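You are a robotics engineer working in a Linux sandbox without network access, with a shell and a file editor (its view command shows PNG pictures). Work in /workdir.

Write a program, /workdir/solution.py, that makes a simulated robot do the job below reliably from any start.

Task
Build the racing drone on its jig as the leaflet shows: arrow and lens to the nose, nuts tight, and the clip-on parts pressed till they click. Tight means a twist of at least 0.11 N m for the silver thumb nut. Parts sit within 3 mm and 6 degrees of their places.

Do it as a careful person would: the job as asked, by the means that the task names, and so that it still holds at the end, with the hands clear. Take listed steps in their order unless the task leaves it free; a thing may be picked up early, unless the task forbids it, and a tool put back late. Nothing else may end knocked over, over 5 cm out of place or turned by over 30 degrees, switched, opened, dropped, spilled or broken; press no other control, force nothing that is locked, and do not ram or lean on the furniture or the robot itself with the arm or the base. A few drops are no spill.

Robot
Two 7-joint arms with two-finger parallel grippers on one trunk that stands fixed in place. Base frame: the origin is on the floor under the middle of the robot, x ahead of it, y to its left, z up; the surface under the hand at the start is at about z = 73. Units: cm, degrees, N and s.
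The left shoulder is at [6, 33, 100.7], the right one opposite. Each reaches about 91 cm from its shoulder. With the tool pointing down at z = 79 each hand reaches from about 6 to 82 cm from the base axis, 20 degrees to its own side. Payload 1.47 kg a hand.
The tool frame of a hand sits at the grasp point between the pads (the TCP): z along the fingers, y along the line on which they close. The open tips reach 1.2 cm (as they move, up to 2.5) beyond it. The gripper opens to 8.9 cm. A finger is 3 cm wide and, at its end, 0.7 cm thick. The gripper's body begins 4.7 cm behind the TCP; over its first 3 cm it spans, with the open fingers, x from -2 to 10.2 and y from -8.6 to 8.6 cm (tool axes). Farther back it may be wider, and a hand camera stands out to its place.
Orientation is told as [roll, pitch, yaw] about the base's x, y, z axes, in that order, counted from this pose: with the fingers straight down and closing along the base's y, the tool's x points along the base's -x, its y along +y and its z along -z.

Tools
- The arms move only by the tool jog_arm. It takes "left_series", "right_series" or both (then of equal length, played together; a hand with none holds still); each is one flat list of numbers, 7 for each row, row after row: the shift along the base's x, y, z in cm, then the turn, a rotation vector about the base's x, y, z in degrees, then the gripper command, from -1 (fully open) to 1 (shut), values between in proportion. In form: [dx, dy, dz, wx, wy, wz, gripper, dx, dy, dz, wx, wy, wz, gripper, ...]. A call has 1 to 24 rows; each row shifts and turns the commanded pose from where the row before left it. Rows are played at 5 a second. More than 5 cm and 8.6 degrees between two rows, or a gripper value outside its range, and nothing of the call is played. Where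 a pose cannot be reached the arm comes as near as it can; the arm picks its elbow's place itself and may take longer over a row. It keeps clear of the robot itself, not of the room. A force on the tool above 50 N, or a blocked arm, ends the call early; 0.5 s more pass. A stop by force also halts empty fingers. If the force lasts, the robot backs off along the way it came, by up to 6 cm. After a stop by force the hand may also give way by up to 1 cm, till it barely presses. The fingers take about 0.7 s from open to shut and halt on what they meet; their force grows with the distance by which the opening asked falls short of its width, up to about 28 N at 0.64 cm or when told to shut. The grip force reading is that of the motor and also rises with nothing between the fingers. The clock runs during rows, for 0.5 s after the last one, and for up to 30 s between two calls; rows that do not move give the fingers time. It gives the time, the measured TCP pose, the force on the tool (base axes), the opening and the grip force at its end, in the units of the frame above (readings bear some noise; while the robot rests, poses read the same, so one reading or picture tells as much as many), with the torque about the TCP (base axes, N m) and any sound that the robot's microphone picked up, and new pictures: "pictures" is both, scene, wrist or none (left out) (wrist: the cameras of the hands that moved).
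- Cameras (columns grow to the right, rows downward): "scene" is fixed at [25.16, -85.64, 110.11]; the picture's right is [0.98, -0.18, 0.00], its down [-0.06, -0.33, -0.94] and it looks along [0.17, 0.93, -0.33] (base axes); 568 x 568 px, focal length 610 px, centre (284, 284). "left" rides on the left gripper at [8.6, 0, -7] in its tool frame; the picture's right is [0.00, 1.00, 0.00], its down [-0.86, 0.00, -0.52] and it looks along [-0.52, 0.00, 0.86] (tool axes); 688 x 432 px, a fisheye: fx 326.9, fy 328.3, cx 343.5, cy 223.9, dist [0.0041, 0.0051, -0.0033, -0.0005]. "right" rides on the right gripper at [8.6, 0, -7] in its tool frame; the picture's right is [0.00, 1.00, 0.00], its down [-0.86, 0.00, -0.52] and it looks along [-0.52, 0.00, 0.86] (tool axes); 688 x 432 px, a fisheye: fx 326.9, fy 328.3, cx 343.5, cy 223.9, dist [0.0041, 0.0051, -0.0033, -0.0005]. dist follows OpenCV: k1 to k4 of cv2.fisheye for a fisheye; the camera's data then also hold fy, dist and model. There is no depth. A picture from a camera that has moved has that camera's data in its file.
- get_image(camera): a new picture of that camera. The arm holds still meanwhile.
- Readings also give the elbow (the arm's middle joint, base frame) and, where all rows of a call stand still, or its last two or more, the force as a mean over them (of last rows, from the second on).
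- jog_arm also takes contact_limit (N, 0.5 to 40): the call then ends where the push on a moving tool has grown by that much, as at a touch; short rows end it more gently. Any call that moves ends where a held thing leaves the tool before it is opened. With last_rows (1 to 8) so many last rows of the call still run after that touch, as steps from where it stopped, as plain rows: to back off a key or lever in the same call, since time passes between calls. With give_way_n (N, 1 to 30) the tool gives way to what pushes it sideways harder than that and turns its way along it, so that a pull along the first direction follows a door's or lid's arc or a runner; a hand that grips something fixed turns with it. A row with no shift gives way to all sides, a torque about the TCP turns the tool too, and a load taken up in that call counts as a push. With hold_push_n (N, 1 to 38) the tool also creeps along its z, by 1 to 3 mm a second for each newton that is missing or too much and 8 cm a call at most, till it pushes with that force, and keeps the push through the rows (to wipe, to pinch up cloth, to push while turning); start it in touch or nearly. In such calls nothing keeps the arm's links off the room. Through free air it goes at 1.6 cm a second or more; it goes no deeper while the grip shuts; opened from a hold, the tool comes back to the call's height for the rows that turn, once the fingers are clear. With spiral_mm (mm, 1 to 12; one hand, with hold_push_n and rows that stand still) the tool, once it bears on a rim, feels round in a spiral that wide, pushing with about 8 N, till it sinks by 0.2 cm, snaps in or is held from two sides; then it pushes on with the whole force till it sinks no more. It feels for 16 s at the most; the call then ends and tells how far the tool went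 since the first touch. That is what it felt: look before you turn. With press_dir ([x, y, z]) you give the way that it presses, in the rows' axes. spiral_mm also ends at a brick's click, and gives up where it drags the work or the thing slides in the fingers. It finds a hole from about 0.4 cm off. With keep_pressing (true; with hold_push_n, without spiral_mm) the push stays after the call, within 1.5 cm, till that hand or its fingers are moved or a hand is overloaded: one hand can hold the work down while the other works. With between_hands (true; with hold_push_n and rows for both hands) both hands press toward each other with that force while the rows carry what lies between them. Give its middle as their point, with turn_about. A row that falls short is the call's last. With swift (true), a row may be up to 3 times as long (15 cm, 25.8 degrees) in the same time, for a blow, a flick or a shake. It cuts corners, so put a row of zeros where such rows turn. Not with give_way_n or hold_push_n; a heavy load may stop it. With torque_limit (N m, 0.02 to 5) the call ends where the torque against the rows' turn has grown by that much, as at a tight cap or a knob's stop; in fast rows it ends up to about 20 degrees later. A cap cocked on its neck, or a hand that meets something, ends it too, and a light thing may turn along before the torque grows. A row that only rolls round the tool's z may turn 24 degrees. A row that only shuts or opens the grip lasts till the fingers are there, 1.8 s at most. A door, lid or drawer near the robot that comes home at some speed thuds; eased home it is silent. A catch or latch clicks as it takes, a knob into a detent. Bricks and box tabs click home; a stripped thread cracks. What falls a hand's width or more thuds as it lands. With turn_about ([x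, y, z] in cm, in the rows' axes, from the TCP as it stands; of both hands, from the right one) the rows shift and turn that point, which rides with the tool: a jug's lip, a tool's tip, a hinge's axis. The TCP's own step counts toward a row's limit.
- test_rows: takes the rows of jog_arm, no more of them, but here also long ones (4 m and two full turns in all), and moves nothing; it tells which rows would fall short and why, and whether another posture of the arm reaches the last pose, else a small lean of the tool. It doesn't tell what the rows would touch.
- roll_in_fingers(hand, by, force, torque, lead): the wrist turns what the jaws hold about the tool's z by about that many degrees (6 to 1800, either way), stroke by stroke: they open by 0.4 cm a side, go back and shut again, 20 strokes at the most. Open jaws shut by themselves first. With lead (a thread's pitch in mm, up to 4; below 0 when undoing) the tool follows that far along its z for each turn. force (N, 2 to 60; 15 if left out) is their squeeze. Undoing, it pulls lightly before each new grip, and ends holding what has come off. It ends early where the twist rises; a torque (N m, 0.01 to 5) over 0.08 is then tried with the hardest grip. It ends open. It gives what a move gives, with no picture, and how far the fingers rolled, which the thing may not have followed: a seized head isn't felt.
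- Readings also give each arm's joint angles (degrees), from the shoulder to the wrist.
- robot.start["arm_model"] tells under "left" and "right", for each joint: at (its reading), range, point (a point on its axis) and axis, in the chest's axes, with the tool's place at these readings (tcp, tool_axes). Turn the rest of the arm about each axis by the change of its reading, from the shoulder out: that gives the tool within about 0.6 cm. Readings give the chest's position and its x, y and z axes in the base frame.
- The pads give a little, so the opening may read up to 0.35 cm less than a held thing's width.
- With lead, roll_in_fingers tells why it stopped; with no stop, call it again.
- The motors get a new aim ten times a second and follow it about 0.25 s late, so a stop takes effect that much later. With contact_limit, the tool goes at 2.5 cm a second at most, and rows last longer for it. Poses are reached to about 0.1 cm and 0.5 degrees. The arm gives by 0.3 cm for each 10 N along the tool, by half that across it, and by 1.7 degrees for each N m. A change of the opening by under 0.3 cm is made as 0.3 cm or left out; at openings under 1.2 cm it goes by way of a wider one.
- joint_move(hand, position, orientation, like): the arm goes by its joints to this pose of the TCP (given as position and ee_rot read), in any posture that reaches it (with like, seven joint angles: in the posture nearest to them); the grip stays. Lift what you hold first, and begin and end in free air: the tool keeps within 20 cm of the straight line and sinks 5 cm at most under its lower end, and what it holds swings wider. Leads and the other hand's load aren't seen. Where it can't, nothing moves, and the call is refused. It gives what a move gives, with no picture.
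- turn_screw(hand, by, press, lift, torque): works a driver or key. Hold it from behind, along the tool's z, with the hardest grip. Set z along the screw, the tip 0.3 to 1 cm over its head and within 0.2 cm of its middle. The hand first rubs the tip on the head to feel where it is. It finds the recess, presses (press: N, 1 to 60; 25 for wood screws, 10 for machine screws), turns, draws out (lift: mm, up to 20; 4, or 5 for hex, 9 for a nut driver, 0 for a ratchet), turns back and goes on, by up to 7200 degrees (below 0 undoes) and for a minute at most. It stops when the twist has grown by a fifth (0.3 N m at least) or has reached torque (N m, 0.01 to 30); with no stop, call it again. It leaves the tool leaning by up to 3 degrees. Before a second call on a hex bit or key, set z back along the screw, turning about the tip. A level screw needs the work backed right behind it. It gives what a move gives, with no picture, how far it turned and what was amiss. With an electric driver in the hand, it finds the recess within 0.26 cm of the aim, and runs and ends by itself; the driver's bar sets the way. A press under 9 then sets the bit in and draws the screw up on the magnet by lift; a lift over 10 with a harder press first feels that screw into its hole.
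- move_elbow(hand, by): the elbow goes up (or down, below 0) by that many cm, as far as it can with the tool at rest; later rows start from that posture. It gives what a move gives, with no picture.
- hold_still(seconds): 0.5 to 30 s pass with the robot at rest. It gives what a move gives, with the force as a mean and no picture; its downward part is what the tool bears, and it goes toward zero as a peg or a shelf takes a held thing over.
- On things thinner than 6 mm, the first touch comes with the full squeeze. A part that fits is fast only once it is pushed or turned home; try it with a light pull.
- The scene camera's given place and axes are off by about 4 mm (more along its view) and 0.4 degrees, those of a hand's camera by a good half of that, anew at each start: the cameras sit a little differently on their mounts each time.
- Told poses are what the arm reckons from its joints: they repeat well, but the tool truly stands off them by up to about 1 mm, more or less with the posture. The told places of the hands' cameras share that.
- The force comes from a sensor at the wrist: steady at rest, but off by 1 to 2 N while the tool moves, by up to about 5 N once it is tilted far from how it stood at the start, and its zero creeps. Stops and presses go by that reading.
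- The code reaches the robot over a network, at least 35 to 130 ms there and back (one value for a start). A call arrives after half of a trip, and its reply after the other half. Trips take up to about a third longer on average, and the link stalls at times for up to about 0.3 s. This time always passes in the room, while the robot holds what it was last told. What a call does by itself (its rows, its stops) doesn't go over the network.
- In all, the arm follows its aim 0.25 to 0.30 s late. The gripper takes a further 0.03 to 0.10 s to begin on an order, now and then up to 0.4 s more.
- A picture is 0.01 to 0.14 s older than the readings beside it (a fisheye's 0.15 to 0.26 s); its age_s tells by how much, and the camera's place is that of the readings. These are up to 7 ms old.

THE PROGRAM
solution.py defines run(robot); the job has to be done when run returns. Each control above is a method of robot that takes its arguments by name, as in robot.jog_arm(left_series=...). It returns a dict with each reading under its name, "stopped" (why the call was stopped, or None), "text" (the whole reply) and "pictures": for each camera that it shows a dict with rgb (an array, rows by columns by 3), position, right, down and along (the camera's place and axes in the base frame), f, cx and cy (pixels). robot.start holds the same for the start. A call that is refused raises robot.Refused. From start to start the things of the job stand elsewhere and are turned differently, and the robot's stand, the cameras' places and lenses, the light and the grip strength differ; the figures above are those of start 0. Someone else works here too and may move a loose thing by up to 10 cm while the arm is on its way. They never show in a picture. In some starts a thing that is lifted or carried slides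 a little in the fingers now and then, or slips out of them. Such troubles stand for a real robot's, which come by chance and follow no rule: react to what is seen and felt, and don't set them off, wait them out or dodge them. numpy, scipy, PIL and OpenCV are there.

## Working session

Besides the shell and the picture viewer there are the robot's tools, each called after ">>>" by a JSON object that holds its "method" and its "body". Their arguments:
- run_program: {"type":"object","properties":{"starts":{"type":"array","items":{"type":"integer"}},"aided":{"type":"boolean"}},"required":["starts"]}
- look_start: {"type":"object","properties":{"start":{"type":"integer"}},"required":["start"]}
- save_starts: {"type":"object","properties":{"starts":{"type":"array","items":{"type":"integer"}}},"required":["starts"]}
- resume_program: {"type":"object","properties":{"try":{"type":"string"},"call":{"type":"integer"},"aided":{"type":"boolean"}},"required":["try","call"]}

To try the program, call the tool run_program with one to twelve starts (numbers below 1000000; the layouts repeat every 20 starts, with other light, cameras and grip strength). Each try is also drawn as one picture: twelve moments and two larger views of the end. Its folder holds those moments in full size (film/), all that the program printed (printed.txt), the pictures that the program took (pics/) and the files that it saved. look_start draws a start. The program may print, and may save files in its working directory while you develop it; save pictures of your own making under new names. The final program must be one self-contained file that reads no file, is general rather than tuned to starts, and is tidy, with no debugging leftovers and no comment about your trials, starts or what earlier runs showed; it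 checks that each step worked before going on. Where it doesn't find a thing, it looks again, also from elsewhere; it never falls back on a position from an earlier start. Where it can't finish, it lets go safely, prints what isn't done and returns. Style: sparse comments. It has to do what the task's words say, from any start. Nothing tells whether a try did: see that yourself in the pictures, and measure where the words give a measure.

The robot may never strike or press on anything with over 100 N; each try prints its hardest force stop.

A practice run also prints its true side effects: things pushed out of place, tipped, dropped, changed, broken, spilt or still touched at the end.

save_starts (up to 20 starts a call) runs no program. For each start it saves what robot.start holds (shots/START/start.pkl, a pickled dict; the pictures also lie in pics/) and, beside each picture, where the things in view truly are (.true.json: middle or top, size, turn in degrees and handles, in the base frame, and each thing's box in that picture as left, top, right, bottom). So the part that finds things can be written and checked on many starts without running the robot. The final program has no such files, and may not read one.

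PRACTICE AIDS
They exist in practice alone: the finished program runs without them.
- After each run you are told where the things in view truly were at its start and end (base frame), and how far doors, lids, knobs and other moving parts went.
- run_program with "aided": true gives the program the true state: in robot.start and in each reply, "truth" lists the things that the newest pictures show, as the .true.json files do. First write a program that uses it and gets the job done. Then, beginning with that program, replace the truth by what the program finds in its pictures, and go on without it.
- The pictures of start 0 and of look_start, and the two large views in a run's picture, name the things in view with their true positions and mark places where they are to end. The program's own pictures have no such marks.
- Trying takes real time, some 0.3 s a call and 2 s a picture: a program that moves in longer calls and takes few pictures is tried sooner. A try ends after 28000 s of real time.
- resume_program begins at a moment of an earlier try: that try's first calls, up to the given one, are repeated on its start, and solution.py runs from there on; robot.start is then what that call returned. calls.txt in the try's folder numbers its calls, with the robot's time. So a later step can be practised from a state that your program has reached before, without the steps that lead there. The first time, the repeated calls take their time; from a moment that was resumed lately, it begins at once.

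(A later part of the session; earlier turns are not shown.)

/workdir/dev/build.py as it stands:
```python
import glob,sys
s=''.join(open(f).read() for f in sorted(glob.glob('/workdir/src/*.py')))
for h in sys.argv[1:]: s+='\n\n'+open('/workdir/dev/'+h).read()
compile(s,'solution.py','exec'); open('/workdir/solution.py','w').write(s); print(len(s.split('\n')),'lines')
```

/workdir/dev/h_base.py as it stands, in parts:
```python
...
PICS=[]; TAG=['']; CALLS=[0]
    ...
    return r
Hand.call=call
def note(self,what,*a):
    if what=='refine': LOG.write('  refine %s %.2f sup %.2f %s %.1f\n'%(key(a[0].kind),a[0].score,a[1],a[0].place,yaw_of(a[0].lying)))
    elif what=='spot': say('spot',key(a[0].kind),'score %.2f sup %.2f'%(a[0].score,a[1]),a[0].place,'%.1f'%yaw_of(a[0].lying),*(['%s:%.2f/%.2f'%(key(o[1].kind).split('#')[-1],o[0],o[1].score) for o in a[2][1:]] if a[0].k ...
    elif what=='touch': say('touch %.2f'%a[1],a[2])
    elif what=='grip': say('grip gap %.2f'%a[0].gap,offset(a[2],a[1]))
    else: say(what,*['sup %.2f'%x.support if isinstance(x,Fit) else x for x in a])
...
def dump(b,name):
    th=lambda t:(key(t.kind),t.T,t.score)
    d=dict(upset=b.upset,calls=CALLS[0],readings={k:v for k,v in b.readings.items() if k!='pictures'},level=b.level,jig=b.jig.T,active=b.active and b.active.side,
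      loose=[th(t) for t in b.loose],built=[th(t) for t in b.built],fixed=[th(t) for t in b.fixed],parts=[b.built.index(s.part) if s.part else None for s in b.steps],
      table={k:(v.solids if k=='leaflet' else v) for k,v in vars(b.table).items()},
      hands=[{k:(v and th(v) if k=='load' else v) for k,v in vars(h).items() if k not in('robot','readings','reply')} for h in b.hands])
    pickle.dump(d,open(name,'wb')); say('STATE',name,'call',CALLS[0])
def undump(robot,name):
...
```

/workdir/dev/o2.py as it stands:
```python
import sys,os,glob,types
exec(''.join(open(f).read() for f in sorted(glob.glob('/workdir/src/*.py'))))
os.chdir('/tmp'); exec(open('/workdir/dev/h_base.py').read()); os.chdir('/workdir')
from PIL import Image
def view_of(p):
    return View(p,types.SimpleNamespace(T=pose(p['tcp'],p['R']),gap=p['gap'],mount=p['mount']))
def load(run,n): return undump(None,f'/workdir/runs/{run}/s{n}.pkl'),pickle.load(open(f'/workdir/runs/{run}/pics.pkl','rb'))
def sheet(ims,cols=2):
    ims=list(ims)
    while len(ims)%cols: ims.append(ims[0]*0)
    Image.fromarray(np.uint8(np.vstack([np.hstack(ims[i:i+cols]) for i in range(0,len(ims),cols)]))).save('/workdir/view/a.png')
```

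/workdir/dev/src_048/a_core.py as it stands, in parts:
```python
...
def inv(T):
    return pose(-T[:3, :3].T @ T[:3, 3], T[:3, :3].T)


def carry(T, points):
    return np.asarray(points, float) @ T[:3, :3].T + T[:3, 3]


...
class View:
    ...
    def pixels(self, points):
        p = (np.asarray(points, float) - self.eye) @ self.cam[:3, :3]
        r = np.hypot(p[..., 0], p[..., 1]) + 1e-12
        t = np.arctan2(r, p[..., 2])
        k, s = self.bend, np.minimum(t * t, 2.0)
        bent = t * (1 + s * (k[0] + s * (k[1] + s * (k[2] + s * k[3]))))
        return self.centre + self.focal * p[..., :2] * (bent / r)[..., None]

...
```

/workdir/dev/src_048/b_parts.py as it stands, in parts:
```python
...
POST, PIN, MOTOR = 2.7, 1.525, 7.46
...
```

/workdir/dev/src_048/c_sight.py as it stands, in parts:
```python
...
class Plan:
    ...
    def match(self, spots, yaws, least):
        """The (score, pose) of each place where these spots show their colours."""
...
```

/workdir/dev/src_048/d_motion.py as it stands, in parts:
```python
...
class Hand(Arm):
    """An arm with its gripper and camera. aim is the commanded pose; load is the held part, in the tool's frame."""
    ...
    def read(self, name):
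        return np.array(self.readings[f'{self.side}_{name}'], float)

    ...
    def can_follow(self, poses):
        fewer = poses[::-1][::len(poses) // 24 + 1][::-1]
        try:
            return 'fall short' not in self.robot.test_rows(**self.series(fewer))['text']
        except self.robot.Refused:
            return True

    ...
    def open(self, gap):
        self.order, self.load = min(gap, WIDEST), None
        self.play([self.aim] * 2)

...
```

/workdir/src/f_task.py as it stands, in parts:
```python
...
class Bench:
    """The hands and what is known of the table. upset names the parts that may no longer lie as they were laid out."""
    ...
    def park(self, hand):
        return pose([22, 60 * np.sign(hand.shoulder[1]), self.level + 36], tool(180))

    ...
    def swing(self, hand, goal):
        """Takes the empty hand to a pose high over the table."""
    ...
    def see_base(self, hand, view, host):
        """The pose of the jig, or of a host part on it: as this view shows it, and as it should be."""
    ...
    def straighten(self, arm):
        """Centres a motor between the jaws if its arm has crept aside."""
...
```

>>> {"method": "run_program", "body": {"starts": [124,125,127,128,129,130,131,132,133,146]}}

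```text
start 124: the program ran to its end; ended at 1671 s after 563 calls; force stops 0; side effects: none; picture: runs/048_start124/film.png
truly, at the start (base frame, cm): red motor arm middle [33.4, 34.6, 74.5], turned 82.0 degrees; blue motor arm middle [29.7, -14.0, 74.5], turned -75.0 degrees; red motor arm middle [38.7, 33.8, 74.5], turned 90.0 degrees; blue motor arm middle [41.3, -5.7, 74.5], turned -104.0 degrees; gold clamp plate middle [56.8, 37.3, 74.3], turned -123.0 degrees; green speed board middle [50.9, 28.0, 73.4], turned 147.0 degrees; purple flight board middle [30.8, 16.6, 73.4], turned -49.0 degrees; drone top deck middle [55.4, -14.0, 74.7], turned 15.0 degrees; orange camera pod middle [30.6, 2.0, 74.3], turned -25.0 degrees; green antenna mount middle [43.7, 29.4, 73.9], turned -101.0 degrees; silver thumb nut middle [65.2, 17.7, 73.6], turned 18.0 degrees; silver thumb nut middle [54.4, -0.6, 73.6], turned -112.0 degrees; silver thumb nut middle [58.8, -4.5, 73.6], turned 140.0 degrees; silver thumb nut middle [68.1, -17.4, 73.6], turned -88.0 degrees; yellow clip-in battery middle [67.9, 26.2, 74.6], turned 173.0 degrees; red quick-release propeller middle [36.7, 50.0, 73.8], turned 19.0 degrees
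truly, at the end (base frame, cm): red motor arm middle [43.4, 17.9, 76.2], turned 136.0 degrees; blue motor arm middle [53.4, 17.9, 76.2], turned 45.0 degrees; red motor arm middle [53.4, 8.0, 76.2], turned -45.0 degrees; blue motor arm middle [43.4, 8.1, 76.2], turned -136.0 degrees; gold clamp plate middle [48.4, 13.0, 75.4], turned -180.0 degrees; green speed board middle [48.4, 13.0, 76.0], turned 90.0 degrees; purple flight board middle [48.4, 13.0, 76.8], turned -90.0 degrees; drone top deck middle [48.5, 13.0, 77.3], turned 90.0 degrees; orange camera pod middle [42.1, 13.0, 76.1], turned -90.0 degrees; green antenna mount middle [54.3, 13.0, 77.7], turned 90.0 degrees; silver thumb nut middle [51.2, 10.3, 79.3], turned -32.0 degrees; silver thumb nut middle [45.8, 10.3, 79.3], turned -146.0 degrees; silver thumb nut middle [51.2, 15.7, 79.3], turned 104.0 degrees; silver thumb nut middle [45.8, 15.7, 79.3], turned -91.0 degrees; yellow clip-in battery middle [48.5, 13.0, 80.3], turned 90.0 degrees; red quick-release propeller middle [56.0, 4.0, 77.9], turned -36.0 degrees
the grip on the red arm is amiss
The drone is built.

start 125: the program ran to its end; ended at 1589 s after 558 calls; force stops 0; side effects: none; picture: runs/048_start125/film.png
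truly, at the start (base frame, cm): red motor arm middle [33.0, 11.1, 74.5], turned 63.0 degrees; blue motor arm middle [40.2, -25.1, 74.5], turned -13.0 degrees; red motor arm middle [45.9, 23.8, 74.5], turned -180.0 degrees; blue motor arm middle [35.0, -15.0, 74.5], turned -97.0 degrees; gold clamp plate middle [61.7, 29.1, 74.3], turned -104.0 degrees; green speed board middle [43.7, 30.0, 73.4], turned -7.0 degrees; purple flight board middle [63.2, 18.6, 73.4], turned -61.0 degrees; drone top deck middle [46.9, -9.8, 74.7], turned -41.0 degrees; orange camera pod middle [30.1, 1.8, 74.3], turned 17.0 degrees; green antenna mount middle [31.9, 23.1, 73.9], turned 168.0 degrees; silver thumb nut middle [66.5, -5.9, 73.6], turned 87.0 degrees; silver thumb nut middle [28.8, -11.9, 73.6], turned 42.0 degrees; silver thumb nut middle [30.4, -6.0, 73.6], turned -31.0 degrees; silver thumb nut middle [48.8, -21.9, 73.6], turned 19.0 degrees; yellow clip-in battery middle [63.2, 10.0, 74.6], turned 176.0 degrees; red quick-release propeller middle [42.2, 50.0, 73.8], turned -19.0 degrees
truly, at the end (base frame, cm): red motor arm middle [43.4, 13.0, 76.2], turned 135.0 degrees; blue motor arm middle [53.4, 13.1, 76.2], turned 46.0 degrees; red motor arm middle [53.4, 3.1, 76.2], turned -45.0 degrees; blue motor arm middle [43.5, 3.0, 76.2], turned -135.0 degrees; gold clamp plate middle [48.5, 8.1, 75.4], turned -90.0 degrees; drone top deck middle [48.4, 8.0, 77.3], turned -90.0 degrees; orange camera pod middle [42.1, 8.0, 76.1], turned -90.0 degrees; green antenna mount middle [54.3, 8.0, 77.7], turned 90.0 degrees; silver thumb nut middle [51.2, 5.3, 79.3], turned 80.0 degrees; silver thumb nut middle [51.2, 10.7, 79.3], turned 22.0 degrees; silver thumb nut middle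 [45.8, 5.3, 79.3], turned -64.0 degrees; silver thumb nut middle [45.8, 10.7, 79.3], turned 14.0 degrees; yellow clip-in battery middle [48.4, 8.0, 80.3], turned -90.0 degrees; red quick-release propeller middle [39.6, 15.2, 77.9], turned -64.0 degrees; blue quick-release propeller middle [55.4, 16.5, 77.9], turned -155.0 degrees; red quick-release propeller middle [55.4, 0.5, 77.9], turned -125.0 degrees
the grip on the flight board is amiss
The drone is built.

start 127: the program ran to its end; ended at 1629 s after 551 calls; force stops 0; side effects: none; picture: runs/048_start127/film.png
truly, at the start (base frame, cm): red motor arm middle [30.0, 30.9, 74.5], turned -108.0 degrees; blue motor arm middle [29.8, -3.5, 74.5], turned -81.0 degrees; red motor arm middle [39.1, 27.9, 74.5], turned -117.0 degrees; blue motor arm middle [43.2, -7.1, 74.5], turned -180.0 degrees; gold clamp plate middle [54.2, 26.1, 74.3], turned -89.0 degrees; green speed board middle [64.5, 22.9, 73.4], turned 68.0 degrees; purple flight board middle [63.9, 1.5, 73.4], turned 23.0 degrees; drone top deck middle [39.1, -15.1, 74.7], turned -161.0 degrees; orange camera pod middle [30.1, 17.5, 74.3], turned 97.0 degrees; green antenna mount middle [53.4, -3.3, 73.9], turned -6.0 degrees; silver thumb nut middle [58.2, -11.6, 73.6], turned -36.0 degrees; silver thumb nut middle [65.0, -20.8, 73.6], turned -96.0 degrees; silver thumb nut middle [66.5, -15.7, 73.6], turned 53.0 degrees; silver thumb nut middle [63.0, -7.0, 73.6], turned -156.0 degrees; yellow clip-in battery middle [53.5, 38.5, 74.6], turned 161.0 degrees; red quick-release propeller middle [33.2, 49.6, 73.8], turned -179.0 degrees
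truly, at the end (base frame, cm): red motor arm middle [43.5, 13.0, 76.2], turned 136.0 degrees; blue motor arm middle [53.3, 13.1, 76.2], turned 47.0 degrees; red motor arm middle [53.5, 3.1, 76.2], turned -45.0 degrees; blue motor arm middle [43.5, 3.1, 76.2], turned -135.0 degrees; gold clamp plate middle [48.5, 8.0, 75.4], turned -90.0 degrees; green speed board middle [48.4, 8.0, 76.0], turned 90.0 degrees; purple flight board middle [48.4, 8.0, 76.8], turned -90.0 degrees; drone top deck middle [48.5, 8.1, 77.3], turned -90.0 degrees; orange camera pod middle [42.2, 8.1, 76.1], turned -90.0 degrees; green antenna mount middle [54.3, 8.0, 77.7], turned -90.0 degrees; silver thumb nut middle [51.2, 5.3, 79.3], turned -28.0 degrees; silver thumb nut middle [45.8, 10.8, 79.3], turned -103.0 degrees; silver thumb nut middle [51.2, 10.7, 79.3], turned 44.0 degrees; silver thumb nut middle [45.8, 5.4, 79.3], turned -154.0 degrees; yellow clip-in battery middle [48.5, 8.1, 80.3], turned 90.0 degrees; red quick-release propeller middle [57.3, 0.8, 77.9], turned 116.0 degrees
The drone is built.

start 128: the program ran to its end; ended at 1507 s after 497 calls; force stops 0; side effects: none; picture: runs/048_start128/film.png
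truly, at the start (base frame, cm): red motor arm middle [25.9, 31.4, 74.5], turned 86.0 degrees; blue motor arm middle [24.0, -4.6, 74.5], turned 81.0 degrees; red motor arm middle [37.5, 31.7, 74.5], turned 113.0 degrees; blue motor arm middle [31.0, -16.9, 74.5], turned -88.0 degrees; gold clamp plate middle [56.0, 26.5, 74.3], turned -78.0 degrees; green speed board middle [60.8, 16.0, 73.4], turned -85.0 degrees; purple flight board middle [46.8, 29.3, 73.4], turned -146.0 degrees; drone top deck middle [65.7, -16.4, 74.7], turned -129.0 degrees; orange camera pod middle [40.3, -7.2, 74.3], turned 144.0 degrees; green antenna mount middle [25.1, 21.0, 73.9], turned 59.0 degrees; silver thumb nut middle [56.4, -0.6, 73.6], turned -32.0 degrees; silver thumb nut middle [48.9, 22.9, 73.6], turned -112.0 degrees; silver thumb nut middle [26.5, -15.5, 73.6], turned -65.0 degrees; silver thumb nut middle [50.5, -6.7, 73.6], turned -53.0 degrees; yellow clip-in battery middle [28.1, 6.5, 74.6], turned -86.0 degrees; red quick-release propeller middle [34.4, 46.8, 73.8], turned 139.0 degrees
truly, at the end (base frame, cm): red motor arm middle [38.5, 13.0, 76.2], turned 136.0 degrees; blue motor arm middle [48.4, 13.1, 76.2], turned 45.0 degrees; red motor arm middle [48.5, 3.0, 76.2], turned -45.0 degrees; blue motor arm middle [38.5, 3.1, 76.2], turned -136.0 degrees; gold clamp plate middle [43.5, 8.0, 75.4], turned -90.0 degrees; drone top deck middle [43.5, 8.1, 77.3], turned -90.0 degrees; orange camera pod middle [37.2, 8.1, 76.1], turned -90.0 degrees; green antenna mount middle [49.3, 8.0, 77.7], turned 0.0 degrees; silver thumb nut middle [40.8, 5.3, 79.3], turned -62.0 degrees; silver thumb nut middle [46.2, 5.3, 79.3], turned 179.0 degrees; silver thumb nut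 middle [40.8, 10.7, 79.3], turned -85.0 degrees; silver thumb nut middle [46.2, 10.7, 79.3], turned -55.0 degrees; yellow clip-in battery middle [43.5, 8.1, 80.3], turned -90.0 degrees; red quick-release propeller middle [52.6, 0.2, 77.9], turned 85.0 degrees; blue quick-release propeller middle [50.4, 16.0, 77.9], turned -124.0 degrees; red quick-release propeller middle [36.6, 16.1, 77.9], turned 87.0 degrees
The drone is built.

start 129: the program ran to its end; ended at 1864 s after 650 calls; force stops 0; side effects: none; picture: runs/048_start129/film.png
truly, at the start (base frame, cm): red motor arm middle [52.1, 32.4, 74.5], turned 69.0 degrees; blue motor arm middle [46.7, -8.4, 74.5], turned -109.0 degrees; red motor arm middle [47.8, 5.7, 74.5], turned 55.0 degrees; blue motor arm middle [53.6, -12.3, 74.5], turned -87.0 degrees; gold clamp plate middle [73.0, 29.0, 74.3], turned -93.0 degrees; green speed board middle [60.7, 26.8, 73.4], turned 65.0 degrees; purple flight board middle [80.8, 21.4, 73.4], turned 92.0 degrees; drone top deck middle [71.4, -10.5, 74.7], turned -88.0 degrees; orange camera pod middle [54.7, 21.8, 74.3], turned 8.0 degrees; green antenna mount middle [43.3, 31.2, 73.9], turned 52.0 degrees; silver thumb nut middle [63.3, -7.6, 73.6], turned -67.0 degrees; silver thumb nut middle [59.4, -15.8, 73.6], turned 159.0 degrees; silver thumb nut middle [61.7, -22.7, 73.6], turned 49.0 degrees; silver thumb nut middle [79.8, 1.4, 73.6], turned -75.0 degrees; yellow clip-in battery middle [80.0, 10.8, 74.6], turned 99.0 degrees; red quick-release propeller middle [53.3, 49.8, 73.8], turned -83.0 degrees
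truly, at the end (base frame, cm): red motor arm middle [58.4, 12.9, 76.2], turned 136.0 degrees; blue motor arm middle [68.3, 13.1, 76.2], turned 47.0 degrees; red motor arm middle [68.5, 3.2, 76.2], turned -44.0 degrees; blue motor arm middle [58.5, 3.1, 76.2], turned -134.0 degrees; gold clamp plate middle [63.5, 8.1, 75.4], turned -90.0 degrees; drone top deck middle [63.5, 8.1, 77.3], turned -90.0 degrees; orange camera pod middle [57.1, 8.0, 76.1], turned -90.0 degrees; green antenna mount middle [69.3, 8.1, 77.7], turned 0.0 degrees; silver thumb nut middle [60.8, 5.3, 79.3], turned -101.0 degrees; silver thumb nut middle [66.2, 10.8, 79.3], turned 154.0 degrees; silver thumb nut middle [60.8, 10.7, 79.3], turned 45.0 degrees; silver thumb nut middle [66.2, 5.4, 79.3], turned -109.0 degrees; yellow clip-in battery middle [63.5, 8.1, 80.3], turned -90.0 degrees; red quick-release propeller middle [54.3, 16.3, 77.9], turned -124.0 degrees; blue quick-release propeller middle [70.4, 15.6, 77.9], turned -93.0 degrees; red quick-release propeller middle [70.5, 0.0, 77.9], turned -92.0 degrees
the red arm is no longer where it was
the camera pod has slid in the fingers
the battery has slid in the fingers
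The drone is built.

start 130: the program ran to its end; ended at 1631 s after 533 calls; force stops 0; side effects: none; picture: runs/048_start130/film.png
truly, at the start (base frame, cm): red motor arm middle [32.3, 11.4, 74.5], turned 86.0 degrees; blue motor arm middle [36.8, -25.7, 74.5], turned 122.0 degrees; red motor arm middle [40.4, 17.7, 74.5], turned 55.0 degrees; blue motor arm middle [64.7, -27.6, 74.5], turned 59.0 degrees; gold clamp plate middle [58.5, 18.0, 74.3], turned -90.0 degrees; green speed board middle [66.0, 36.6, 73.4], turned 100.0 degrees; purple flight board middle [50.1, 17.2, 73.4], turned -71.0 degrees; drone top deck middle [51.5, -21.9, 74.7], turned -108.0 degrees; orange camera pod middle [32.8, -0.2, 74.3], turned 76.0 degrees; green antenna mount middle [46.5, -32.4, 73.9], turned 113.0 degrees; silver thumb nut middle [52.8, -36.5, 73.6], turned 36.0 degrees; silver thumb nut middle [65.7, 12.0, 73.6], turned -150.0 degrees; silver thumb nut middle [33.0, -13.3, 73.6], turned 47.0 degrees; silver thumb nut middle [28.7, -42.5, 73.6], turned 60.0 degrees; yellow clip-in battery middle [64.7, 1.4, 74.6], turned 27.0 degrees; red quick-release propeller middle [34.8, 32.9, 73.8], turned -142.0 degrees
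truly, at the end (base frame, cm): red motor arm middle [53.5, -7.0, 76.2], turned -45.0 degrees; blue motor arm middle [43.5, -6.9, 76.2], turned -135.0 degrees; red motor arm middle [43.5, 3.0, 76.2], turned 135.0 degrees; blue motor arm middle [53.4, 3.1, 76.2], turned 47.0 degrees; gold clamp plate middle [48.5, -2.0, 75.4], turned -90.0 degrees; drone top deck middle [48.5, -2.0, 77.3], turned -90.0 degrees; orange camera pod middle [42.2, -2.0, 76.1], turned -90.0 degrees; green antenna mount middle [54.3, -2.0, 77.7], turned 0.0 degrees; silver thumb nut middle [51.2, 0.7, 79.3], turned 29.0 degrees; silver thumb nut middle [51.2, -4.7, 79.3], turned -154.0 degrees; silver thumb nut middle [45.8, -4.7, 79.3], turned 47.0 degrees; silver thumb nut middle [45.8, 0.7, 79.3], turned 85.0 degrees; yellow clip-in battery middle [48.5, -2.0, 80.3], turned 90.0 degrees; red quick-release propeller middle [56.3, -8.8, 77.9], turned 176.0 degrees; blue quick-release propeller middle [39.9, -9.2, 77.9], turned 176.0 degrees; red quick-release propeller middle [41.6, 5.6, 77.9], turned 55.0 degrees
The drone is built.

start 131: the program ran to its end; ended at 1543 s after 518 calls; force stops 0; side effects: none; picture: runs/048_start131/film.png
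truly, at the start (base frame, cm): red motor arm middle [25.2, 15.9, 74.5], turned 103.0 degrees; blue motor arm middle [30.3, -18.8, 74.5], turned -91.0 degrees; red motor arm middle [33.1, 16.7, 74.5], turned 93.0 degrees; blue motor arm middle [43.5, -20.1, 74.5], turned 55.0 degrees; gold clamp plate middle [51.8, 21.9, 74.3], turned -73.0 degrees; green speed board middle [59.9, 0.2, 73.4], turned 154.0 degrees; purple flight board middle [42.9, 21.7, 73.4], turned -100.0 degrees; drone top deck middle [27.5, -6.2, 74.7], turned -79.0 degrees; orange camera pod middle [24.0, -25.2, 74.3], turned -13.0 degrees; green antenna mount middle [59.3, -11.3, 73.9], turned -80.0 degrees; silver thumb nut middle [56.1, -24.2, 73.6], turned 83.0 degrees; silver thumb nut middle [46.2, -46.8, 73.6], turned -92.0 degrees; silver thumb nut middle [39.4, -34.5, 73.6], turned 51.0 degrees; silver thumb nut middle [50.9, -17.6, 73.6], turned -121.0 degrees; yellow clip-in battery middle [59.0, 9.6, 74.6], turned -100.0 degrees; red quick-release propeller middle [37.5, 35.5, 73.8], turned -101.0 degrees
truly, at the end (base frame, cm): red motor arm middle [38.5, 3.0, 76.2], turned 135.0 degrees; blue motor arm middle [38.5, -6.9, 76.2], turned -135.0 degrees; red motor arm middle [48.4, -7.0, 76.2], turned -45.0 degrees; blue motor arm middle [48.4, 3.0, 76.2], turned 45.0 degrees; gold clamp plate middle [43.4, -2.0, 75.4], turned -90.0 degrees; green speed board middle [43.4, -2.0, 76.0], turned 90.0 degrees; purple flight board middle [43.4, -2.0, 76.8], turned -90.0 degrees; drone top deck middle [43.5, -2.0, 77.3], turned -90.0 degrees; orange camera pod middle [37.1, -2.0, 76.1], turned -90.0 degrees; green antenna mount middle [49.3, -2.0, 77.7], turned 1.0 degrees; silver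 thumb nut middle [46.2, -4.7, 79.3], turned 73.0 degrees; silver thumb nut middle [40.8, 0.7, 79.3], turned -70.0 degrees; silver thumb nut middle [46.2, 0.7, 79.3], turned 46.0 degrees; silver thumb nut middle [40.8, -4.7, 79.3], turned -129.0 degrees; yellow clip-in battery middle [43.5, -2.0, 80.3], turned -90.0 degrees; red quick-release propeller middle [50.7, -9.1, 77.9], turned -156.0 degrees
the grip on the nut is amiss
The drone is built.

start 132: the program ran to its end; ended at 1660 s after 536 calls; force stops 0; side effects: none; picture: runs/048_start132/film.png
truly, at the start (base frame, cm): red motor arm middle [48.5, 31.0, 74.5], turned -1.0 degrees; blue motor arm middle [24.5, -20.2, 74.5], turned -101.0 degrees; red motor arm middle [29.5, 27.9, 74.5], turned -162.0 degrees; blue motor arm middle [40.6, -17.8, 74.5], turned 178.0 degrees; gold clamp plate middle [52.0, 22.1, 74.3], turned -85.0 degrees; green speed board middle [45.1, 53.6, 73.4], turned 160.0 degrees; purple flight board middle [27.9, 7.8, 73.4], turned 92.0 degrees; drone top deck middle [54.1, -44.8, 74.7], turned 67.0 degrees; orange camera pod middle [25.4, 16.8, 74.3], turned 75.0 degrees; green antenna mount middle [59.8, 1.4, 73.9], turned -150.0 degrees; silver thumb nut middle [49.2, -32.6, 73.6], turned 98.0 degrees; silver thumb nut middle [55.2, -0.7, 73.6], turned 89.0 degrees; silver thumb nut middle [51.2, -15.5, 73.6], turned -48.0 degrees; silver thumb nut middle [50.1, -7.9, 73.6], turned -98.0 degrees; yellow clip-in battery middle [58.5, 12.2, 74.6], turned 168.0 degrees; red quick-release propeller middle [37.7, 41.9, 73.8], turned -8.0 degrees
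truly, at the end (base frame, cm): red motor arm middle [38.4, 7.9, 76.2], turned 136.0 degrees; blue motor arm middle [48.3, 8.1, 76.2], turned 47.0 degrees; red motor arm middle [48.4, -1.9, 76.2], turned -44.0 degrees; blue motor arm middle [38.5, -2.0, 76.2], turned -135.0 degrees; gold clamp plate middle [43.5, 3.0, 75.4], turned -90.0 degrees; green speed board middle [43.5, 3.0, 76.0], turned 90.0 degrees; purple flight board middle [43.5, 3.0, 76.8], turned -90.0 degrees; drone top deck middle [43.5, 3.0, 77.3], turned 90.0 degrees; orange camera pod middle [37.2, 3.0, 76.1], turned -90.0 degrees; green antenna mount middle [49.3, 3.1, 77.7], turned -90.0 degrees; silver thumb nut middle [40.7, 5.7, 79.3], turned 116.0 degrees; silver thumb nut middle [40.8, 0.3, 79.3], turned 49.0 degrees; silver thumb nut middle [46.1, 5.7, 79.3], turned -58.0 degrees; silver thumb nut middle [46.2, 0.3, 79.3], turned -133.0 degrees; yellow clip-in battery middle [43.5, 3.0, 80.3], turned 90.0 degrees; red quick-release propeller middle [50.6, -5.6, 77.9], turned -64.0 degrees
The drone is built.

start 133: the program ran to its end; ended at 1599 s after 523 calls; force stops 0; side effects: none; picture: runs/048_start133/film.png
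truly, at the start (base frame, cm): red motor arm middle [30.4, 35.0, 74.5], turned 67.0 degrees; blue motor arm middle [31.6, -5.7, 74.5], turned -82.0 degrees; red motor arm middle [47.8, 31.5, 74.5], turned 74.0 degrees; blue motor arm middle [38.8, -8.0, 74.5], turned -88.0 degrees; gold clamp plate middle [59.6, 36.2, 74.3], turned -95.0 degrees; green speed board middle [28.4, 10.5, 73.4], turned -18.0 degrees; purple flight board middle [62.7, 23.7, 73.4], turned -81.0 degrees; drone top deck middle [54.5, -3.2, 74.7], turned -72.0 degrees; orange camera pod middle [37.7, 5.3, 74.3], turned 79.0 degrees; green antenna mount middle [28.6, 5.1, 73.9], turned -128.0 degrees; silver thumb nut middle [65.9, -3.7, 73.6], turned -176.0 degrees; silver thumb nut middle [44.1, -0.5, 73.6], turned 67.0 degrees; silver thumb nut middle [44.6, -6.6, 73.6], turned -128.0 degrees; silver thumb nut middle [65.5, 1.4, 73.6], turned -74.0 degrees; yellow clip-in battery middle [31.3, 23.9, 74.6], turned 50.0 degrees; red quick-release propeller middle [46.5, 55.6, 73.8], turned -114.0 degrees
truly, at the end (base frame, cm): red motor arm middle [43.4, 17.9, 76.2], turned 136.0 degrees; blue motor arm middle [53.3, 18.1, 76.2], turned 46.0 degrees; red motor arm middle [53.4, 8.0, 76.2], turned -45.0 degrees; blue motor arm middle [43.5, 8.0, 76.2], turned -135.0 degrees; gold clamp plate middle [48.5, 13.0, 75.4], turned -90.0 degrees; green speed board middle [48.5, 13.0, 76.0], turned 90.0 degrees; purple flight board middle [48.5, 13.0, 76.8], turned -90.0 degrees; drone top deck middle [48.5, 13.0, 77.3], turned -90.0 degrees; orange camera pod middle [42.1, 13.0, 76.1], turned -90.0 degrees; green antenna mount middle [54.3, 13.0, 77.7], turned 0.0 degrees; silver thumb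 nut middle [45.8, 15.7, 79.3], turned -156.0 degrees; silver thumb nut middle [45.8, 10.3, 79.3], turned 31.0 degrees; silver thumb nut middle [51.2, 10.3, 79.3], turned -141.0 degrees; silver thumb nut middle [51.2, 15.7, 79.3], turned -115.0 degrees; yellow clip-in battery middle [48.5, 13.0, 80.3], turned 90.0 degrees; red quick-release propeller middle [39.7, 21.7, 77.9], turned -153.0 degrees
the deck has slid in the fingers
The drone is built.

start 146: the program ran to its end; ended at 1674 s after 569 calls; force stops 0; side effects: none; picture: runs/048_start146/film.png
truly, at the start (base frame, cm): red motor arm middle [45.7, 20.5, 74.5], turned -176.0 degrees; blue motor arm middle [26.7, -14.5, 74.5], turned 70.0 degrees; red motor arm middle [33.4, 25.5, 74.5], turned 54.0 degrees; blue motor arm middle [35.3, -18.3, 74.5], turned -71.0 degrees; gold clamp plate middle [57.2, 29.1, 74.3], turned -76.0 degrees; green speed board middle [25.2, 18.3, 73.4], turned 180.0 degrees; purple flight board middle [59.3, 13.5, 73.4], turned 87.0 degrees; drone top deck middle [51.0, -16.6, 74.7], turned 78.0 degrees; orange camera pod middle [26.5, 7.7, 74.3], turned 49.0 degrees; green antenna mount middle [45.1, -9.2, 73.9], turned 175.0 degrees; silver thumb nut middle [28.0, 0.6, 73.6], turned 143.0 degrees; silver thumb nut middle [67.6, -18.6, 73.6], turned -13.0 degrees; silver thumb nut middle [31.8, 13.6, 73.6], turned -127.0 degrees; silver thumb nut middle [66.3, -14.5, 73.6], turned -141.0 degrees; yellow clip-in battery middle [56.8, -6.4, 74.6], turned -120.0 degrees; red quick-release propeller middle [29.8, 41.1, 73.8], turned -98.0 degrees
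truly, at the end (base frame, cm): red motor arm middle [48.5, 3.1, 76.2], turned -45.0 degrees; blue motor arm middle [48.3, 13.1, 76.2], turned 48.0 degrees; red motor arm middle [38.5, 12.9, 76.2], turned 135.0 degrees; blue motor arm middle [38.5, 3.1, 76.2], turned -135.0 degrees; gold clamp plate middle [43.5, 8.0, 75.4], turned -90.0 degrees; green speed board middle [43.5, 8.1, 76.0], turned 90.0 degrees; purple flight board middle [43.5, 8.1, 76.8], turned -90.0 degrees; drone top deck middle [43.5, 8.0, 77.3], turned 90.0 degrees; orange camera pod middle [37.1, 8.0, 76.1], turned -90.0 degrees; green antenna mount middle [49.3, 8.0, 77.7], turned 90.0 degrees; silver thumb nut middle [46.2, 5.3, 79.3], turned 140.0 degrees; silver thumb nut middle [46.2, 10.7, 79.3], turned -20.0 degrees; silver thumb nut middle [40.8, 5.3, 79.3], turned -158.0 degrees; silver thumb nut middle [40.8, 10.7, 79.3], turned 172.0 degrees; yellow clip-in battery middle [43.5, 8.0, 80.3], turned -90.0 degrees; red quick-release propeller middle [50.8, 1.0, 77.9], turned -155.0 degrees
the antenna is no longer where it was
The drone is built.
```

```bash
cd /workdir && for s in 124 125 127 128 129 130 131 132 133 146; do echo -n "$s: "; grep "skew" runs/048_start$s/log.txt | awk '{printf "%s:%s ",$3,$5}'; echo -n " | "; grep "# rolled" runs/048_start$s/log.txt | awk '{printf "%d ",$3}'; echo -n " | "; grep "# host" runs/048_start$s/log.txt | tail -4 | tr -d '[]' | awk '{printf "%s ",$NF}'; echo; done; grep -n "^MOTOR\|^POST\|MOTOR =" src/b_parts.py
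```

```text
124: 0:-0.14 1:-0.03 2:-0.08 3:0.05  | 1900 345 2253 2184 2228  | -0.72 -0.81 0.17 0.96 
125: 0:0.08 1:-0.15 1:0.03 2:0.25 2:-0.08 3:0.16 3:0.06  | 1900 287 2204 2240 2231  | 1.35 0.02 0.35 0.89 
127: 0:-0.15 1:0.08 2:0.05 3:0.09  | 1900 336 2231 2195 2210  | -0.39 1.77 2.07 1.6 
128: 0:-0.07 1:-0.02 2:0.03 3:0.38 3:-0.02  | 1900 313 2170 2230 2225  | -0.04 -0.67 1.49 1.4 
129: 0:0.08 2:-0.01 3:0.11  | 1900 321 2181 2205 2228  | 0.47 2.55 2.19 1.04 
130: 0:-0.07 1:0.04 2:0.06 3:0.39 3:-0.01  | 1900 323 2220 2248 2213  | 0.35 0.2 1.54 0.55 
131: 0:-0.08 1:0.05 2:-0.15 3:0.2 3:-0.05  | 1900 323 2213 2231 2179  | -0.21 -0.29 -0.33 0.26 
132: 0:0.32 0:-0.05 1:0.28 1:0.05 2:0.08 3:0.06  | 1900 292 2182 2150 2236  | -0.51 0.55 1.04 0.45 
133: 0:0.01 1:0.16 1:-0.02 2:-0.11 3:0.25 3:0.01  | 1900 313 2178 2215 2216  | 0.06 0.06 2.4 1.27 
146: 0:-0.05 1:0.06 2:0.1 3:0.19 3:-0.03  | 1900 313 2231 2252 2195  | 0.4 0.44 3.02 0.22 
6:POST, PIN, MOTOR = 2.7, 1.525, 7.46
```

```bash
cd /workdir && cat > dev/creep.py <<'E'
exec(open('/workdir/dev/o2.py').read())
import re
Bench.note=lambda *a:None
for run in sys.argv[1:]:
    b,P=load(run,19)
    L=open(f'/workdir/runs/{run}/log.txt').read().split('\n')
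    ev={}; last=''
    for i,l in enumerate(L):
        m=re.match(r'\d+ pic (\d+)',l)
        if m: ev[int(m[1])]=' '.join(L[i+1].split()[1:3])[:10]
    first=min(k for k,v in ev.items() if v.startswith('spot deck'))
    allb=list(b.built)
    print(run)
    for k in range(first,len(P)):
        if not ev[k].startswith(('check','jig')): continue
        v=view_of(P[k]); h=[h for h in b.hands if h.side==P[k]['hand']][0]; h.load=None
        b.built=allb[:15]
        out=[]
        for arm in allb[:4]:
            uv=v.pixels(carry(arm.T,[MOTOR,0,2]))
            if not(60<uv[0]<630 and 15<uv[1]<330): out.append('  .  '); continue
            seen,straight=b.see_base(h,v,arm)
            out.append('%+.2f'%carry(inv(straight)@seen,[MOTOR,0,0])[1])
        print(k,ev[k].ljust(10),*out)
E
python dev/creep.py 048_start146 048_start133
```

```text
048_start146
72 check sup  +0.03 +0.14 +0.01 +0.08
76 check sup  -0.07 +0.06   .   +0.12
77 jig sup    -0.05 +0.09   .   +0.14
78 jig sup    -0.06 +0.06 +0.16   .  
79 jig sup      .   +0.02 +0.10 +0.27
80 jig sup    -0.01   .     .   +0.19
81 jig sup    -0.06   .   +0.09 -0.03
85 check sup  -0.00 +0.16 +0.49   .  
89 check sup  +0.04   .   +0.45   .  
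95 check sup    .   +0.15 +0.39 +0.02
99 check sup  +0.00 +0.09 +0.43 +0.20
103 check sup  +0.01 +0.07   .   +0.08
107 check sup  +0.01 +0.19 +0.21   .  
111 check sup  +0.07 +0.15 +0.39 +0.19
115 check sup  -0.03   .     .   +0.09
048_start133
65 check sup  -0.02 +0.18 -0.13 +0.07
69 check sup  +0.02   .   -0.16 +0.20
70 jig sup    +0.01 +0.13   .   +0.26
71 jig sup    -0.08 +0.16 -0.16   .  
72 jig sup    -0.09 -0.02 -0.08   .  
73 jig sup      .   -0.05 -0.11 +0.28
74 jig sup    -0.00   .   -0.10 +0.25
75 jig sup    -0.01   .   -0.10 +0.01
79 check sup    .   +0.03 +0.35 +0.21
83 check sup    .   +0.02 +0.35 +0.24
87 check sup    .   +0.05   .   +0.16
91 check sup  +0.04 -0.01 +0.32 +0.21
95 check sup  +0.00 -0.08   .   +0.22
99 check sup    .   -0.05 +0.22 +0.11
103 check sup    .     .   +0.33 +0.15
107 check sup    .     .   +0.25 +0.17
```

```bash
cd /workdir && sed -i "s/if not ev\[k\].startswith(('check','jig')): continue/if not first+6<k<first+int(os.environ.get('N',99)): continue/" dev/creep.py && N=22 python dev/creep.py 048_start146 048_start133 048_start127 | grep -v "  \.     \.     \.     \.  "; grep -A12 "skew 3 .* -0.03" runs/048_start146/log.txt | cut -c1-230
```

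```text
048_start146
76 check sup  -0.07 +0.06   .   +0.12
77 jig sup    -0.05 +0.09   .   +0.14
78 jig sup    -0.06 +0.06 +0.16   .  
79 jig sup      .   +0.02 +0.10 +0.27
80 jig sup    -0.01   .     .   +0.19
81 jig sup    -0.06   .   +0.09 -0.03
82 spot nut   +0.07 +0.13 +0.26   .  
83 load sup   +0.19   .     .     .  
84 load sup   -0.05 +0.17 +0.35   .  
85 check sup  -0.00 +0.16 +0.49   .  
88 load sup   +0.01 +0.11 +0.46   .  
89 check sup  +0.04   .   +0.45   .  
90 spot nut     .   +0.23   .     .  
048_start133
66 spot nut   +0.10 +0.13   .     .  
68 load sup   -0.04 +0.21   .     .  
69 check sup  +0.02   .   -0.16 +0.20
70 jig sup    +0.01 +0.13   .   +0.26
71 jig sup    -0.08 +0.16 -0.16   .  
72 jig sup    -0.09 -0.02 -0.08   .  
73 jig sup      .   -0.05 -0.11 +0.28
74 jig sup    -0.00   .   -0.10 +0.25
75 jig sup    -0.01   .   -0.10 +0.01
76 spot nut   +0.17 -0.02   .     .  
78 load sup   -0.02 +0.02 +0.21   .  
79 check sup    .   +0.03 +0.35 +0.21
80 spot nut   +0.12 -0.04   .     .  
048_start127
89 check sup  -0.17   .   +0.07 +0.05
90 jig sup    -0.15 +0.03   .   +0.13
91 jig sup    -0.16 +0.08 +0.08   .  
92 jig sup      .   +0.00 +0.05 +0.13
93 jig sup    -0.15   .   +0.11 +0.08
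94 spot nut     .   +0.16   .     .  
96 load sup     .   +0.13 +0.32 +0.21
97 check sup    .   +0.10   .   +0.24
100 load sup   -0.08 +0.10 +0.39   .  
101 check sup  -0.06   .   +0.36 +0.16
102 spot nut     .   +0.16   .     .  
# skew 3 left -0.03
348 left jog_arm {'left_series': 17} -> [ 22.01  59.93 109.01] [ -0.1  -0.2 179.8] F[ 0.  -0.2 -0.1] M[ 0.05  0.01 -0.01] gap 8.88 
349 right joint_move {} -> [40.77  5.34 88.24] [  0.1  -0.1 179.8] F[-0.5  0.2 -0.1] M[-0.03 -0.07  0.  ] gap 8.88 
350 right jog_arm {'right_series': 4, 'contact_limit': 8} -> [40.8   5.27 83.91] [  0.   -0.1 179.8] F[0.  0.3 0.1] M[-0.04  0.01  0.01] gap 2.97 
351 right jog_arm {'right_series': 5, 'contact_limit': 5} -> [40.79  5.28 81.72] [  0.   -0.1 179.8] F[-0.1  0.   0.2] M[-0.01 -0.02  0.01] gap 2.97 
352 right jog_arm {'right_series': 3, 'contact_limit': 8} -> [40.79  5.28 81.72] [  0.   -0.1 179.8] F[-0.4  0.1  0.2] M[-0.01 -0.05  0.01] gap 2.97 
353 right roll_in_fingers {'by': 1800, 'force': 15, 'torque': 0.16, 'lead': 0.8} -> [40.89  5.21 81.63] [ 0.5  0.1 94.7] F[-0.5  0.1  0.2] M[-0.01 -0.07  0.  ] gap 2.67 the twist at the wrist rose to the torque asked for
    fingers rolled: 283.0 | strokes: 4 | stopped: the twist at the wrist rose to the torque asked for | {'stopped': 'the twist at the wrist rose to the torque asked for', 'clock': 808.8, 'fingers rolled': 283.0, 'strokes': 4}
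354 right roll_in_fingers {'by': 60, 'force': 15, 'torque': 0.16, 'lead': 0.8} -> [40.86  5.23 81.62] [ 0.3  0.1 88.9] F[-0.5  0.1  0.3] M[-0.01 -0.06  0.  ] gap 2.61 the twist at the wrist rose to the torque asked for
    fingers rolled: 2.0 | strokes: 2 | stopped: the twist at the wrist rose to the torque asked for | {'stopped': 'the twist at the wrist rose to the torque asked for', 'clock': 819.7, 'fingers rolled': 2.0, 'strokes': 2}
# rolled 313.0
355 right jog_arm {'right_series': 2} -> [40.86  5.23 81.62] [ 0.3  0.1 88.9] F[-0.4  0.2  0. ] M[-0.03 -0.05  0.  ] gap 2.61 
356 right jog_arm {'right_series': 4} -> [40.89  5.23 86.02] [ 0.3  0.1 88.9] F[-0.4  0.1  0.1] M[ 0.   -0.05  0.  ] gap 2.61 
```

```bash
cd /workdir && grep "STATE s1[014]" runs/048_start146/log.txt; cat > dev/h_t.py <<'E'
def run(robot):
    b=undump(robot,'/workdir/runs/048_start146/s11.pkl')
    try:
        b.straighten(b.built[2])
        b.swing(b.active,b.park(b.active))
    except Exception: print(traceback.format_exc()[-500:])
    pickle.dump(PICS,open('pics.pkl','wb'))
E
python dev/build.py h_base.py h_t.py
```

```text
# STATE s10.pkl call 306
# STATE s11.pkl call 357
# STATE s14.pkl call 437
2064 lines
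```

>>> {"method": "resume_program", "body": {"try": "048_start146", "call": 357}}

```text
start 146: the program ran to its end; ended at 775 s after 4 calls; force stops 0; side effects: none; picture: runs/049_start146/film.png
truly, at the start (base frame, cm): red motor arm middle [45.7, 20.5, 74.5], turned -176.0 degrees; blue motor arm middle [26.7, -14.5, 74.5], turned 70.0 degrees; red motor arm middle [33.4, 25.5, 74.5], turned 54.0 degrees; blue motor arm middle [35.3, -18.3, 74.5], turned -71.0 degrees; gold clamp plate middle [57.2, 29.1, 74.3], turned -76.0 degrees; green speed board middle [25.2, 18.3, 73.4], turned 180.0 degrees; purple flight board middle [59.3, 13.5, 73.4], turned 87.0 degrees; drone top deck middle [51.0, -16.6, 74.7], turned 78.0 degrees; orange camera pod middle [26.5, 7.7, 74.3], turned 49.0 degrees; green antenna mount middle [45.1, -9.2, 73.9], turned 175.0 degrees; silver thumb nut middle [28.0, 0.6, 73.6], turned 143.0 degrees; silver thumb nut middle [67.6, -18.6, 73.6], turned -13.0 degrees; silver thumb nut middle [31.8, 13.6, 73.6], turned -127.0 degrees; silver thumb nut middle [66.3, -14.5, 73.6], turned -141.0 degrees; yellow clip-in battery middle [56.8, -6.4, 74.6], turned -120.0 degrees; red quick-release propeller middle [29.8, 41.1, 73.8], turned -98.0 degrees
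truly, at the end (base frame, cm): red motor arm middle [48.5, 3.0, 76.2], turned -45.0 degrees; blue motor arm middle [48.4, 13.0, 76.2], turned 46.0 degrees; red motor arm middle [38.6, 12.9, 76.2], turned 135.0 degrees; blue motor arm middle [38.5, 3.0, 76.2], turned -135.0 degrees; gold clamp plate middle [43.6, 7.9, 75.4], turned -90.0 degrees; green speed board middle [43.6, 8.0, 76.0], turned 90.0 degrees; purple flight board middle [43.6, 7.9, 76.8], turned -90.0 degrees; drone top deck middle [43.6, 8.0, 77.3], turned 90.0 degrees; orange camera pod middle [37.2, 8.0, 76.1], turned -90.0 degrees; green antenna mount middle [49.3, 8.0, 77.7], turned 90.0 degrees; silver thumb nut middle [28.0, 0.6, 73.6], turned 143.0 degrees; silver thumb nut middle [67.6, -18.6, 73.6], turned -13.0 degrees; silver thumb nut middle [40.8, 5.3, 79.4], turned 146.0 degrees; silver thumb nut middle [66.3, -14.5, 73.6], turned -141.0 degrees; yellow clip-in battery middle [56.8, -6.4, 74.6], turned -120.0 degrees; red quick-release propeller middle [29.8, 41.1, 73.8], turned -98.0 degrees
```

```bash
cd /workdir && cut -c1-190 $(ls -d runs/*_start146 | tail -1)/log.txt
```

```text
358 left jog_arm {'left_series': 2} -> [35.48 15.93 88.29] [ -0.3  -0.2 135.2] F[-0.1  0.1  0.3] M[-0.01 -0.02  0.  ] gap 8.88 
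359 left jog_arm {'left_series': 15} -> [51.51 15.97 88.28] [   0.2    0.1 -135.2] F[0.  0.1 0.2] M[-0.01  0.01  0.01] gap 8.88 
360 pic 0
# jig sup 0.87 [-0.   -0.03  0.05 -0.    0.03 -0.  ]
# host sup 0.59 [-0.01  0.    0.   -0.03 -0.01  0.39]
# skew 2 left 0.05
361 left joint_move {} -> [ 22.    59.97 109.01] [  0.1   0.  179.8] F[-0.2  0.2  0.4] M[-0.01 -0.03  0.01] gap 8.88 
```

```bash
cd /workdir && grep -n -A3 "roll_in" runs/048_start146/calls.txt | sed -n 1,14p; grep -c test_rows runs/048_start146/calls.txt; python - <<'E'
p='/workdir/dev/h_base.py'; s=open(p).read()
if '_cf=' not in s:
    s=s.replace("Hand.call=call\n","Hand.call=call\n_cf=Hand.can_follow\ndef can_follow(self,poses):\n    CALLS[0]+=1; return _cf(self,poses)\nHand.can_follow=can_follow\n")
    open(p,'w').write(s)
E
```

```text
332:332 669.2 s roll_in_fingers
333:333 727.0 s roll_in_fingers
334-334 728.0 s jog_arm
335-335 729.5 s jog_arm
336-336 730.9 s jog_arm
--
366:366 808.8 s roll_in_fingers
367:367 819.7 s roll_in_fingers
368-368 820.7 s jog_arm
369-369 822.1 s jog_arm
370-370 823.5 s jog_arm
--
386:386 920.1 s roll_in_fingers
387:387 989.2 s roll_in_fingers
22
```

>>> {"method": "resume_program", "body": {"try": "048_start146", "call": 370}}

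```text
start 146: the program ran to its end; ended at 853 s after 15 calls; force stops 0; side effects: none; picture: runs/050_start146/film.png
truly, at the start (base frame, cm): red motor arm middle [45.7, 20.5, 74.5], turned -176.0 degrees; blue motor arm middle [26.7, -14.5, 74.5], turned 70.0 degrees; red motor arm middle [33.4, 25.5, 74.5], turned 54.0 degrees; blue motor arm middle [35.3, -18.3, 74.5], turned -71.0 degrees; gold clamp plate middle [57.2, 29.1, 74.3], turned -76.0 degrees; green speed board middle [25.2, 18.3, 73.4], turned 180.0 degrees; purple flight board middle [59.3, 13.5, 73.4], turned 87.0 degrees; drone top deck middle [51.0, -16.6, 74.7], turned 78.0 degrees; orange camera pod middle [26.5, 7.7, 74.3], turned 49.0 degrees; green antenna mount middle [45.1, -9.2, 73.9], turned 175.0 degrees; silver thumb nut middle [28.0, 0.6, 73.6], turned 143.0 degrees; silver thumb nut middle [67.6, -18.6, 73.6], turned -13.0 degrees; silver thumb nut middle [31.8, 13.6, 73.6], turned -127.0 degrees; silver thumb nut middle [66.3, -14.5, 73.6], turned -141.0 degrees; yellow clip-in battery middle [56.8, -6.4, 74.6], turned -120.0 degrees; red quick-release propeller middle [29.8, 41.1, 73.8], turned -98.0 degrees
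truly, at the end (base frame, cm): red motor arm middle [48.5, 3.1, 76.3], turned -44.0 degrees; blue motor arm middle [48.4, 13.0, 76.3], turned 45.0 degrees; red motor arm middle [38.5, 12.9, 76.3], turned 135.0 degrees; blue motor arm middle [38.5, 3.0, 76.2], turned -135.0 degrees; gold clamp plate middle [43.5, 7.9, 75.4], turned -90.0 degrees; green speed board middle [43.5, 8.0, 76.0], turned 91.0 degrees; purple flight board middle [43.5, 8.0, 76.8], turned -89.0 degrees; drone top deck middle [43.5, 8.0, 77.3], turned 90.0 degrees; orange camera pod middle [37.2, 8.0, 76.1], turned -89.0 degrees; green antenna mount middle [49.3, 8.0, 77.7], turned 90.0 degrees; silver thumb nut middle [28.0, 0.6, 73.6], turned 143.0 degrees; silver thumb nut middle [67.6, -18.6, 73.6], turned -13.0 degrees; silver thumb nut middle [40.8, 5.3, 79.3], turned -158.0 degrees; silver thumb nut middle [66.3, -14.5, 73.6], turned -141.0 degrees; yellow clip-in battery middle [56.8, -6.4, 74.6], turned -120.0 degrees; red quick-release propeller middle [29.8, 41.1, 73.8], turned -98.0 degrees
```

```bash
cd /workdir && cut -c1-190 $(ls -d runs/*_start146 | tail -1)/log.txt
```

```text
358 right jog_arm {'right_series': 2} -> [40.84  5.23 88.29] [ 0.3  0.1 88.9] F[-0.5  0.1  0. ] M[-0.02 -0.07  0.  ] gap 8.88 
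359 right joint_move {} -> [ 22.   -60.05 108.98] [   0.     0.  -179.9] F[-0.4 -0.1  0. ] M[ 0.02 -0.05  0.  ] gap 8.88 
360 left jog_arm {'left_series': 19} -> [51.39 15.9  88.2 ] [  -0.1    0.3 -135. ] F[ 0.3  0.5 -0.1] M[-0.05  0.05  0.01] gap 8.88 
361 pic 0
# jig sup 0.80 [-0.05 -0.02  0.01  0.01  0.03 -0.06]
# host sup 0.56 [-0.02  0.06 -0.    0.02  0.01  1.9 ]
# skew 2 left 0.3
362 left jog_arm {'left_series': 5, 'contact_limit': 8} -> [51.45 15.95 80.69] [   0.     0.3 -135. ] F[-0.2  0.   0.2] M[ 0.01 -0.03  0.01] gap 4.53 
363 left jog_arm {'left_series': 5, 'contact_limit': 5} -> [51.45 15.92 78.44] [   0.     0.3 -135. ] F[-0.1 -0.2  0.4] M[ 0.05 -0.02  0.  ] gap 4.53 
364 left jog_arm {'left_series': 3, 'contact_limit': 8} -> [51.46 15.94 78.47] [   0.     0.3 -135. ] F[-0.1 -0.2  0.5] M[ 0.05 -0.02  0.  ] gap 4.53 
365 left jog_arm {'left_series': 2} -> [51.45 15.95 78.46] [  -0.1    0.3 -135. ] F[-0.1  0.1  0.7] M[ 0.07  0.02 -0.01] gap 2.79 
366 left jog_arm {'left_series': 2} -> [51.45 15.95 78.46] [  -0.1    0.3 -135. ] F[-0.1 -0.2  0.5] M[ 0.04 -0.03  0.01] gap 3.36 
367 left jog_arm {'left_series': 5} -> [51.45 15.98 85.95] [  -0.1    0.3 -135. ] F[-0.1  0.3  0. ] M[-0.03 -0.01  0.  ] gap 3.36 
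368 left jog_arm {'left_series': 2} -> [51.43 15.9  85.97] [  -0.1    0.3 -135. ] F[0.1 0.3 0.2] M[-0.03  0.01  0.01] gap 8.88 
369 left jog_arm {'left_series': 2} -> [51.39 15.94 88.25] [  -0.1    0.3 -135. ] F[-0.1  0.2  0.1] M[-0.02 -0.02  0.  ] gap 8.88 
370 left jog_arm {'left_series': 3} -> [51.48 15.88 88.23] [  -0.1    0.3 -135. ] F[0.  0.2 0. ] M[-0.02  0.    0.  ] gap 8.88 
371 pic 1
# jig sup 0.80 [-0.02 -0.04  0.02  0.04  0.03 -0.08]
# host sup 0.63 [-0.06 -0.03  0.01  0.   -0.09  0.29]
# skew 2 left 0.0
372 left joint_move {} -> [ 21.96  59.96 109.  ] [  0.    0.  179.8] F[0.1 0.2 0. ] M[-0.02  0.02  0.01] gap 8.88 
```

```bash
cd /workdir && grep -n -A6 "roll_in" runs/048_start146/calls.txt | tail -7; sed -i 's/s11.pkl/s14.pkl/' dev/h_t.py; python dev/build.py h_base.py h_t.py
```

```text
450:450 1448.0 s roll_in_fingers
451-451 1449.0 s jog_arm
452-452 1450.4 s jog_arm
453-453 1451.8 s jog_arm
454-454 1451.9 s get_image
455-455 1453.0 s jog_arm
456-456 1455.4 s joint_move
2068 lines
```

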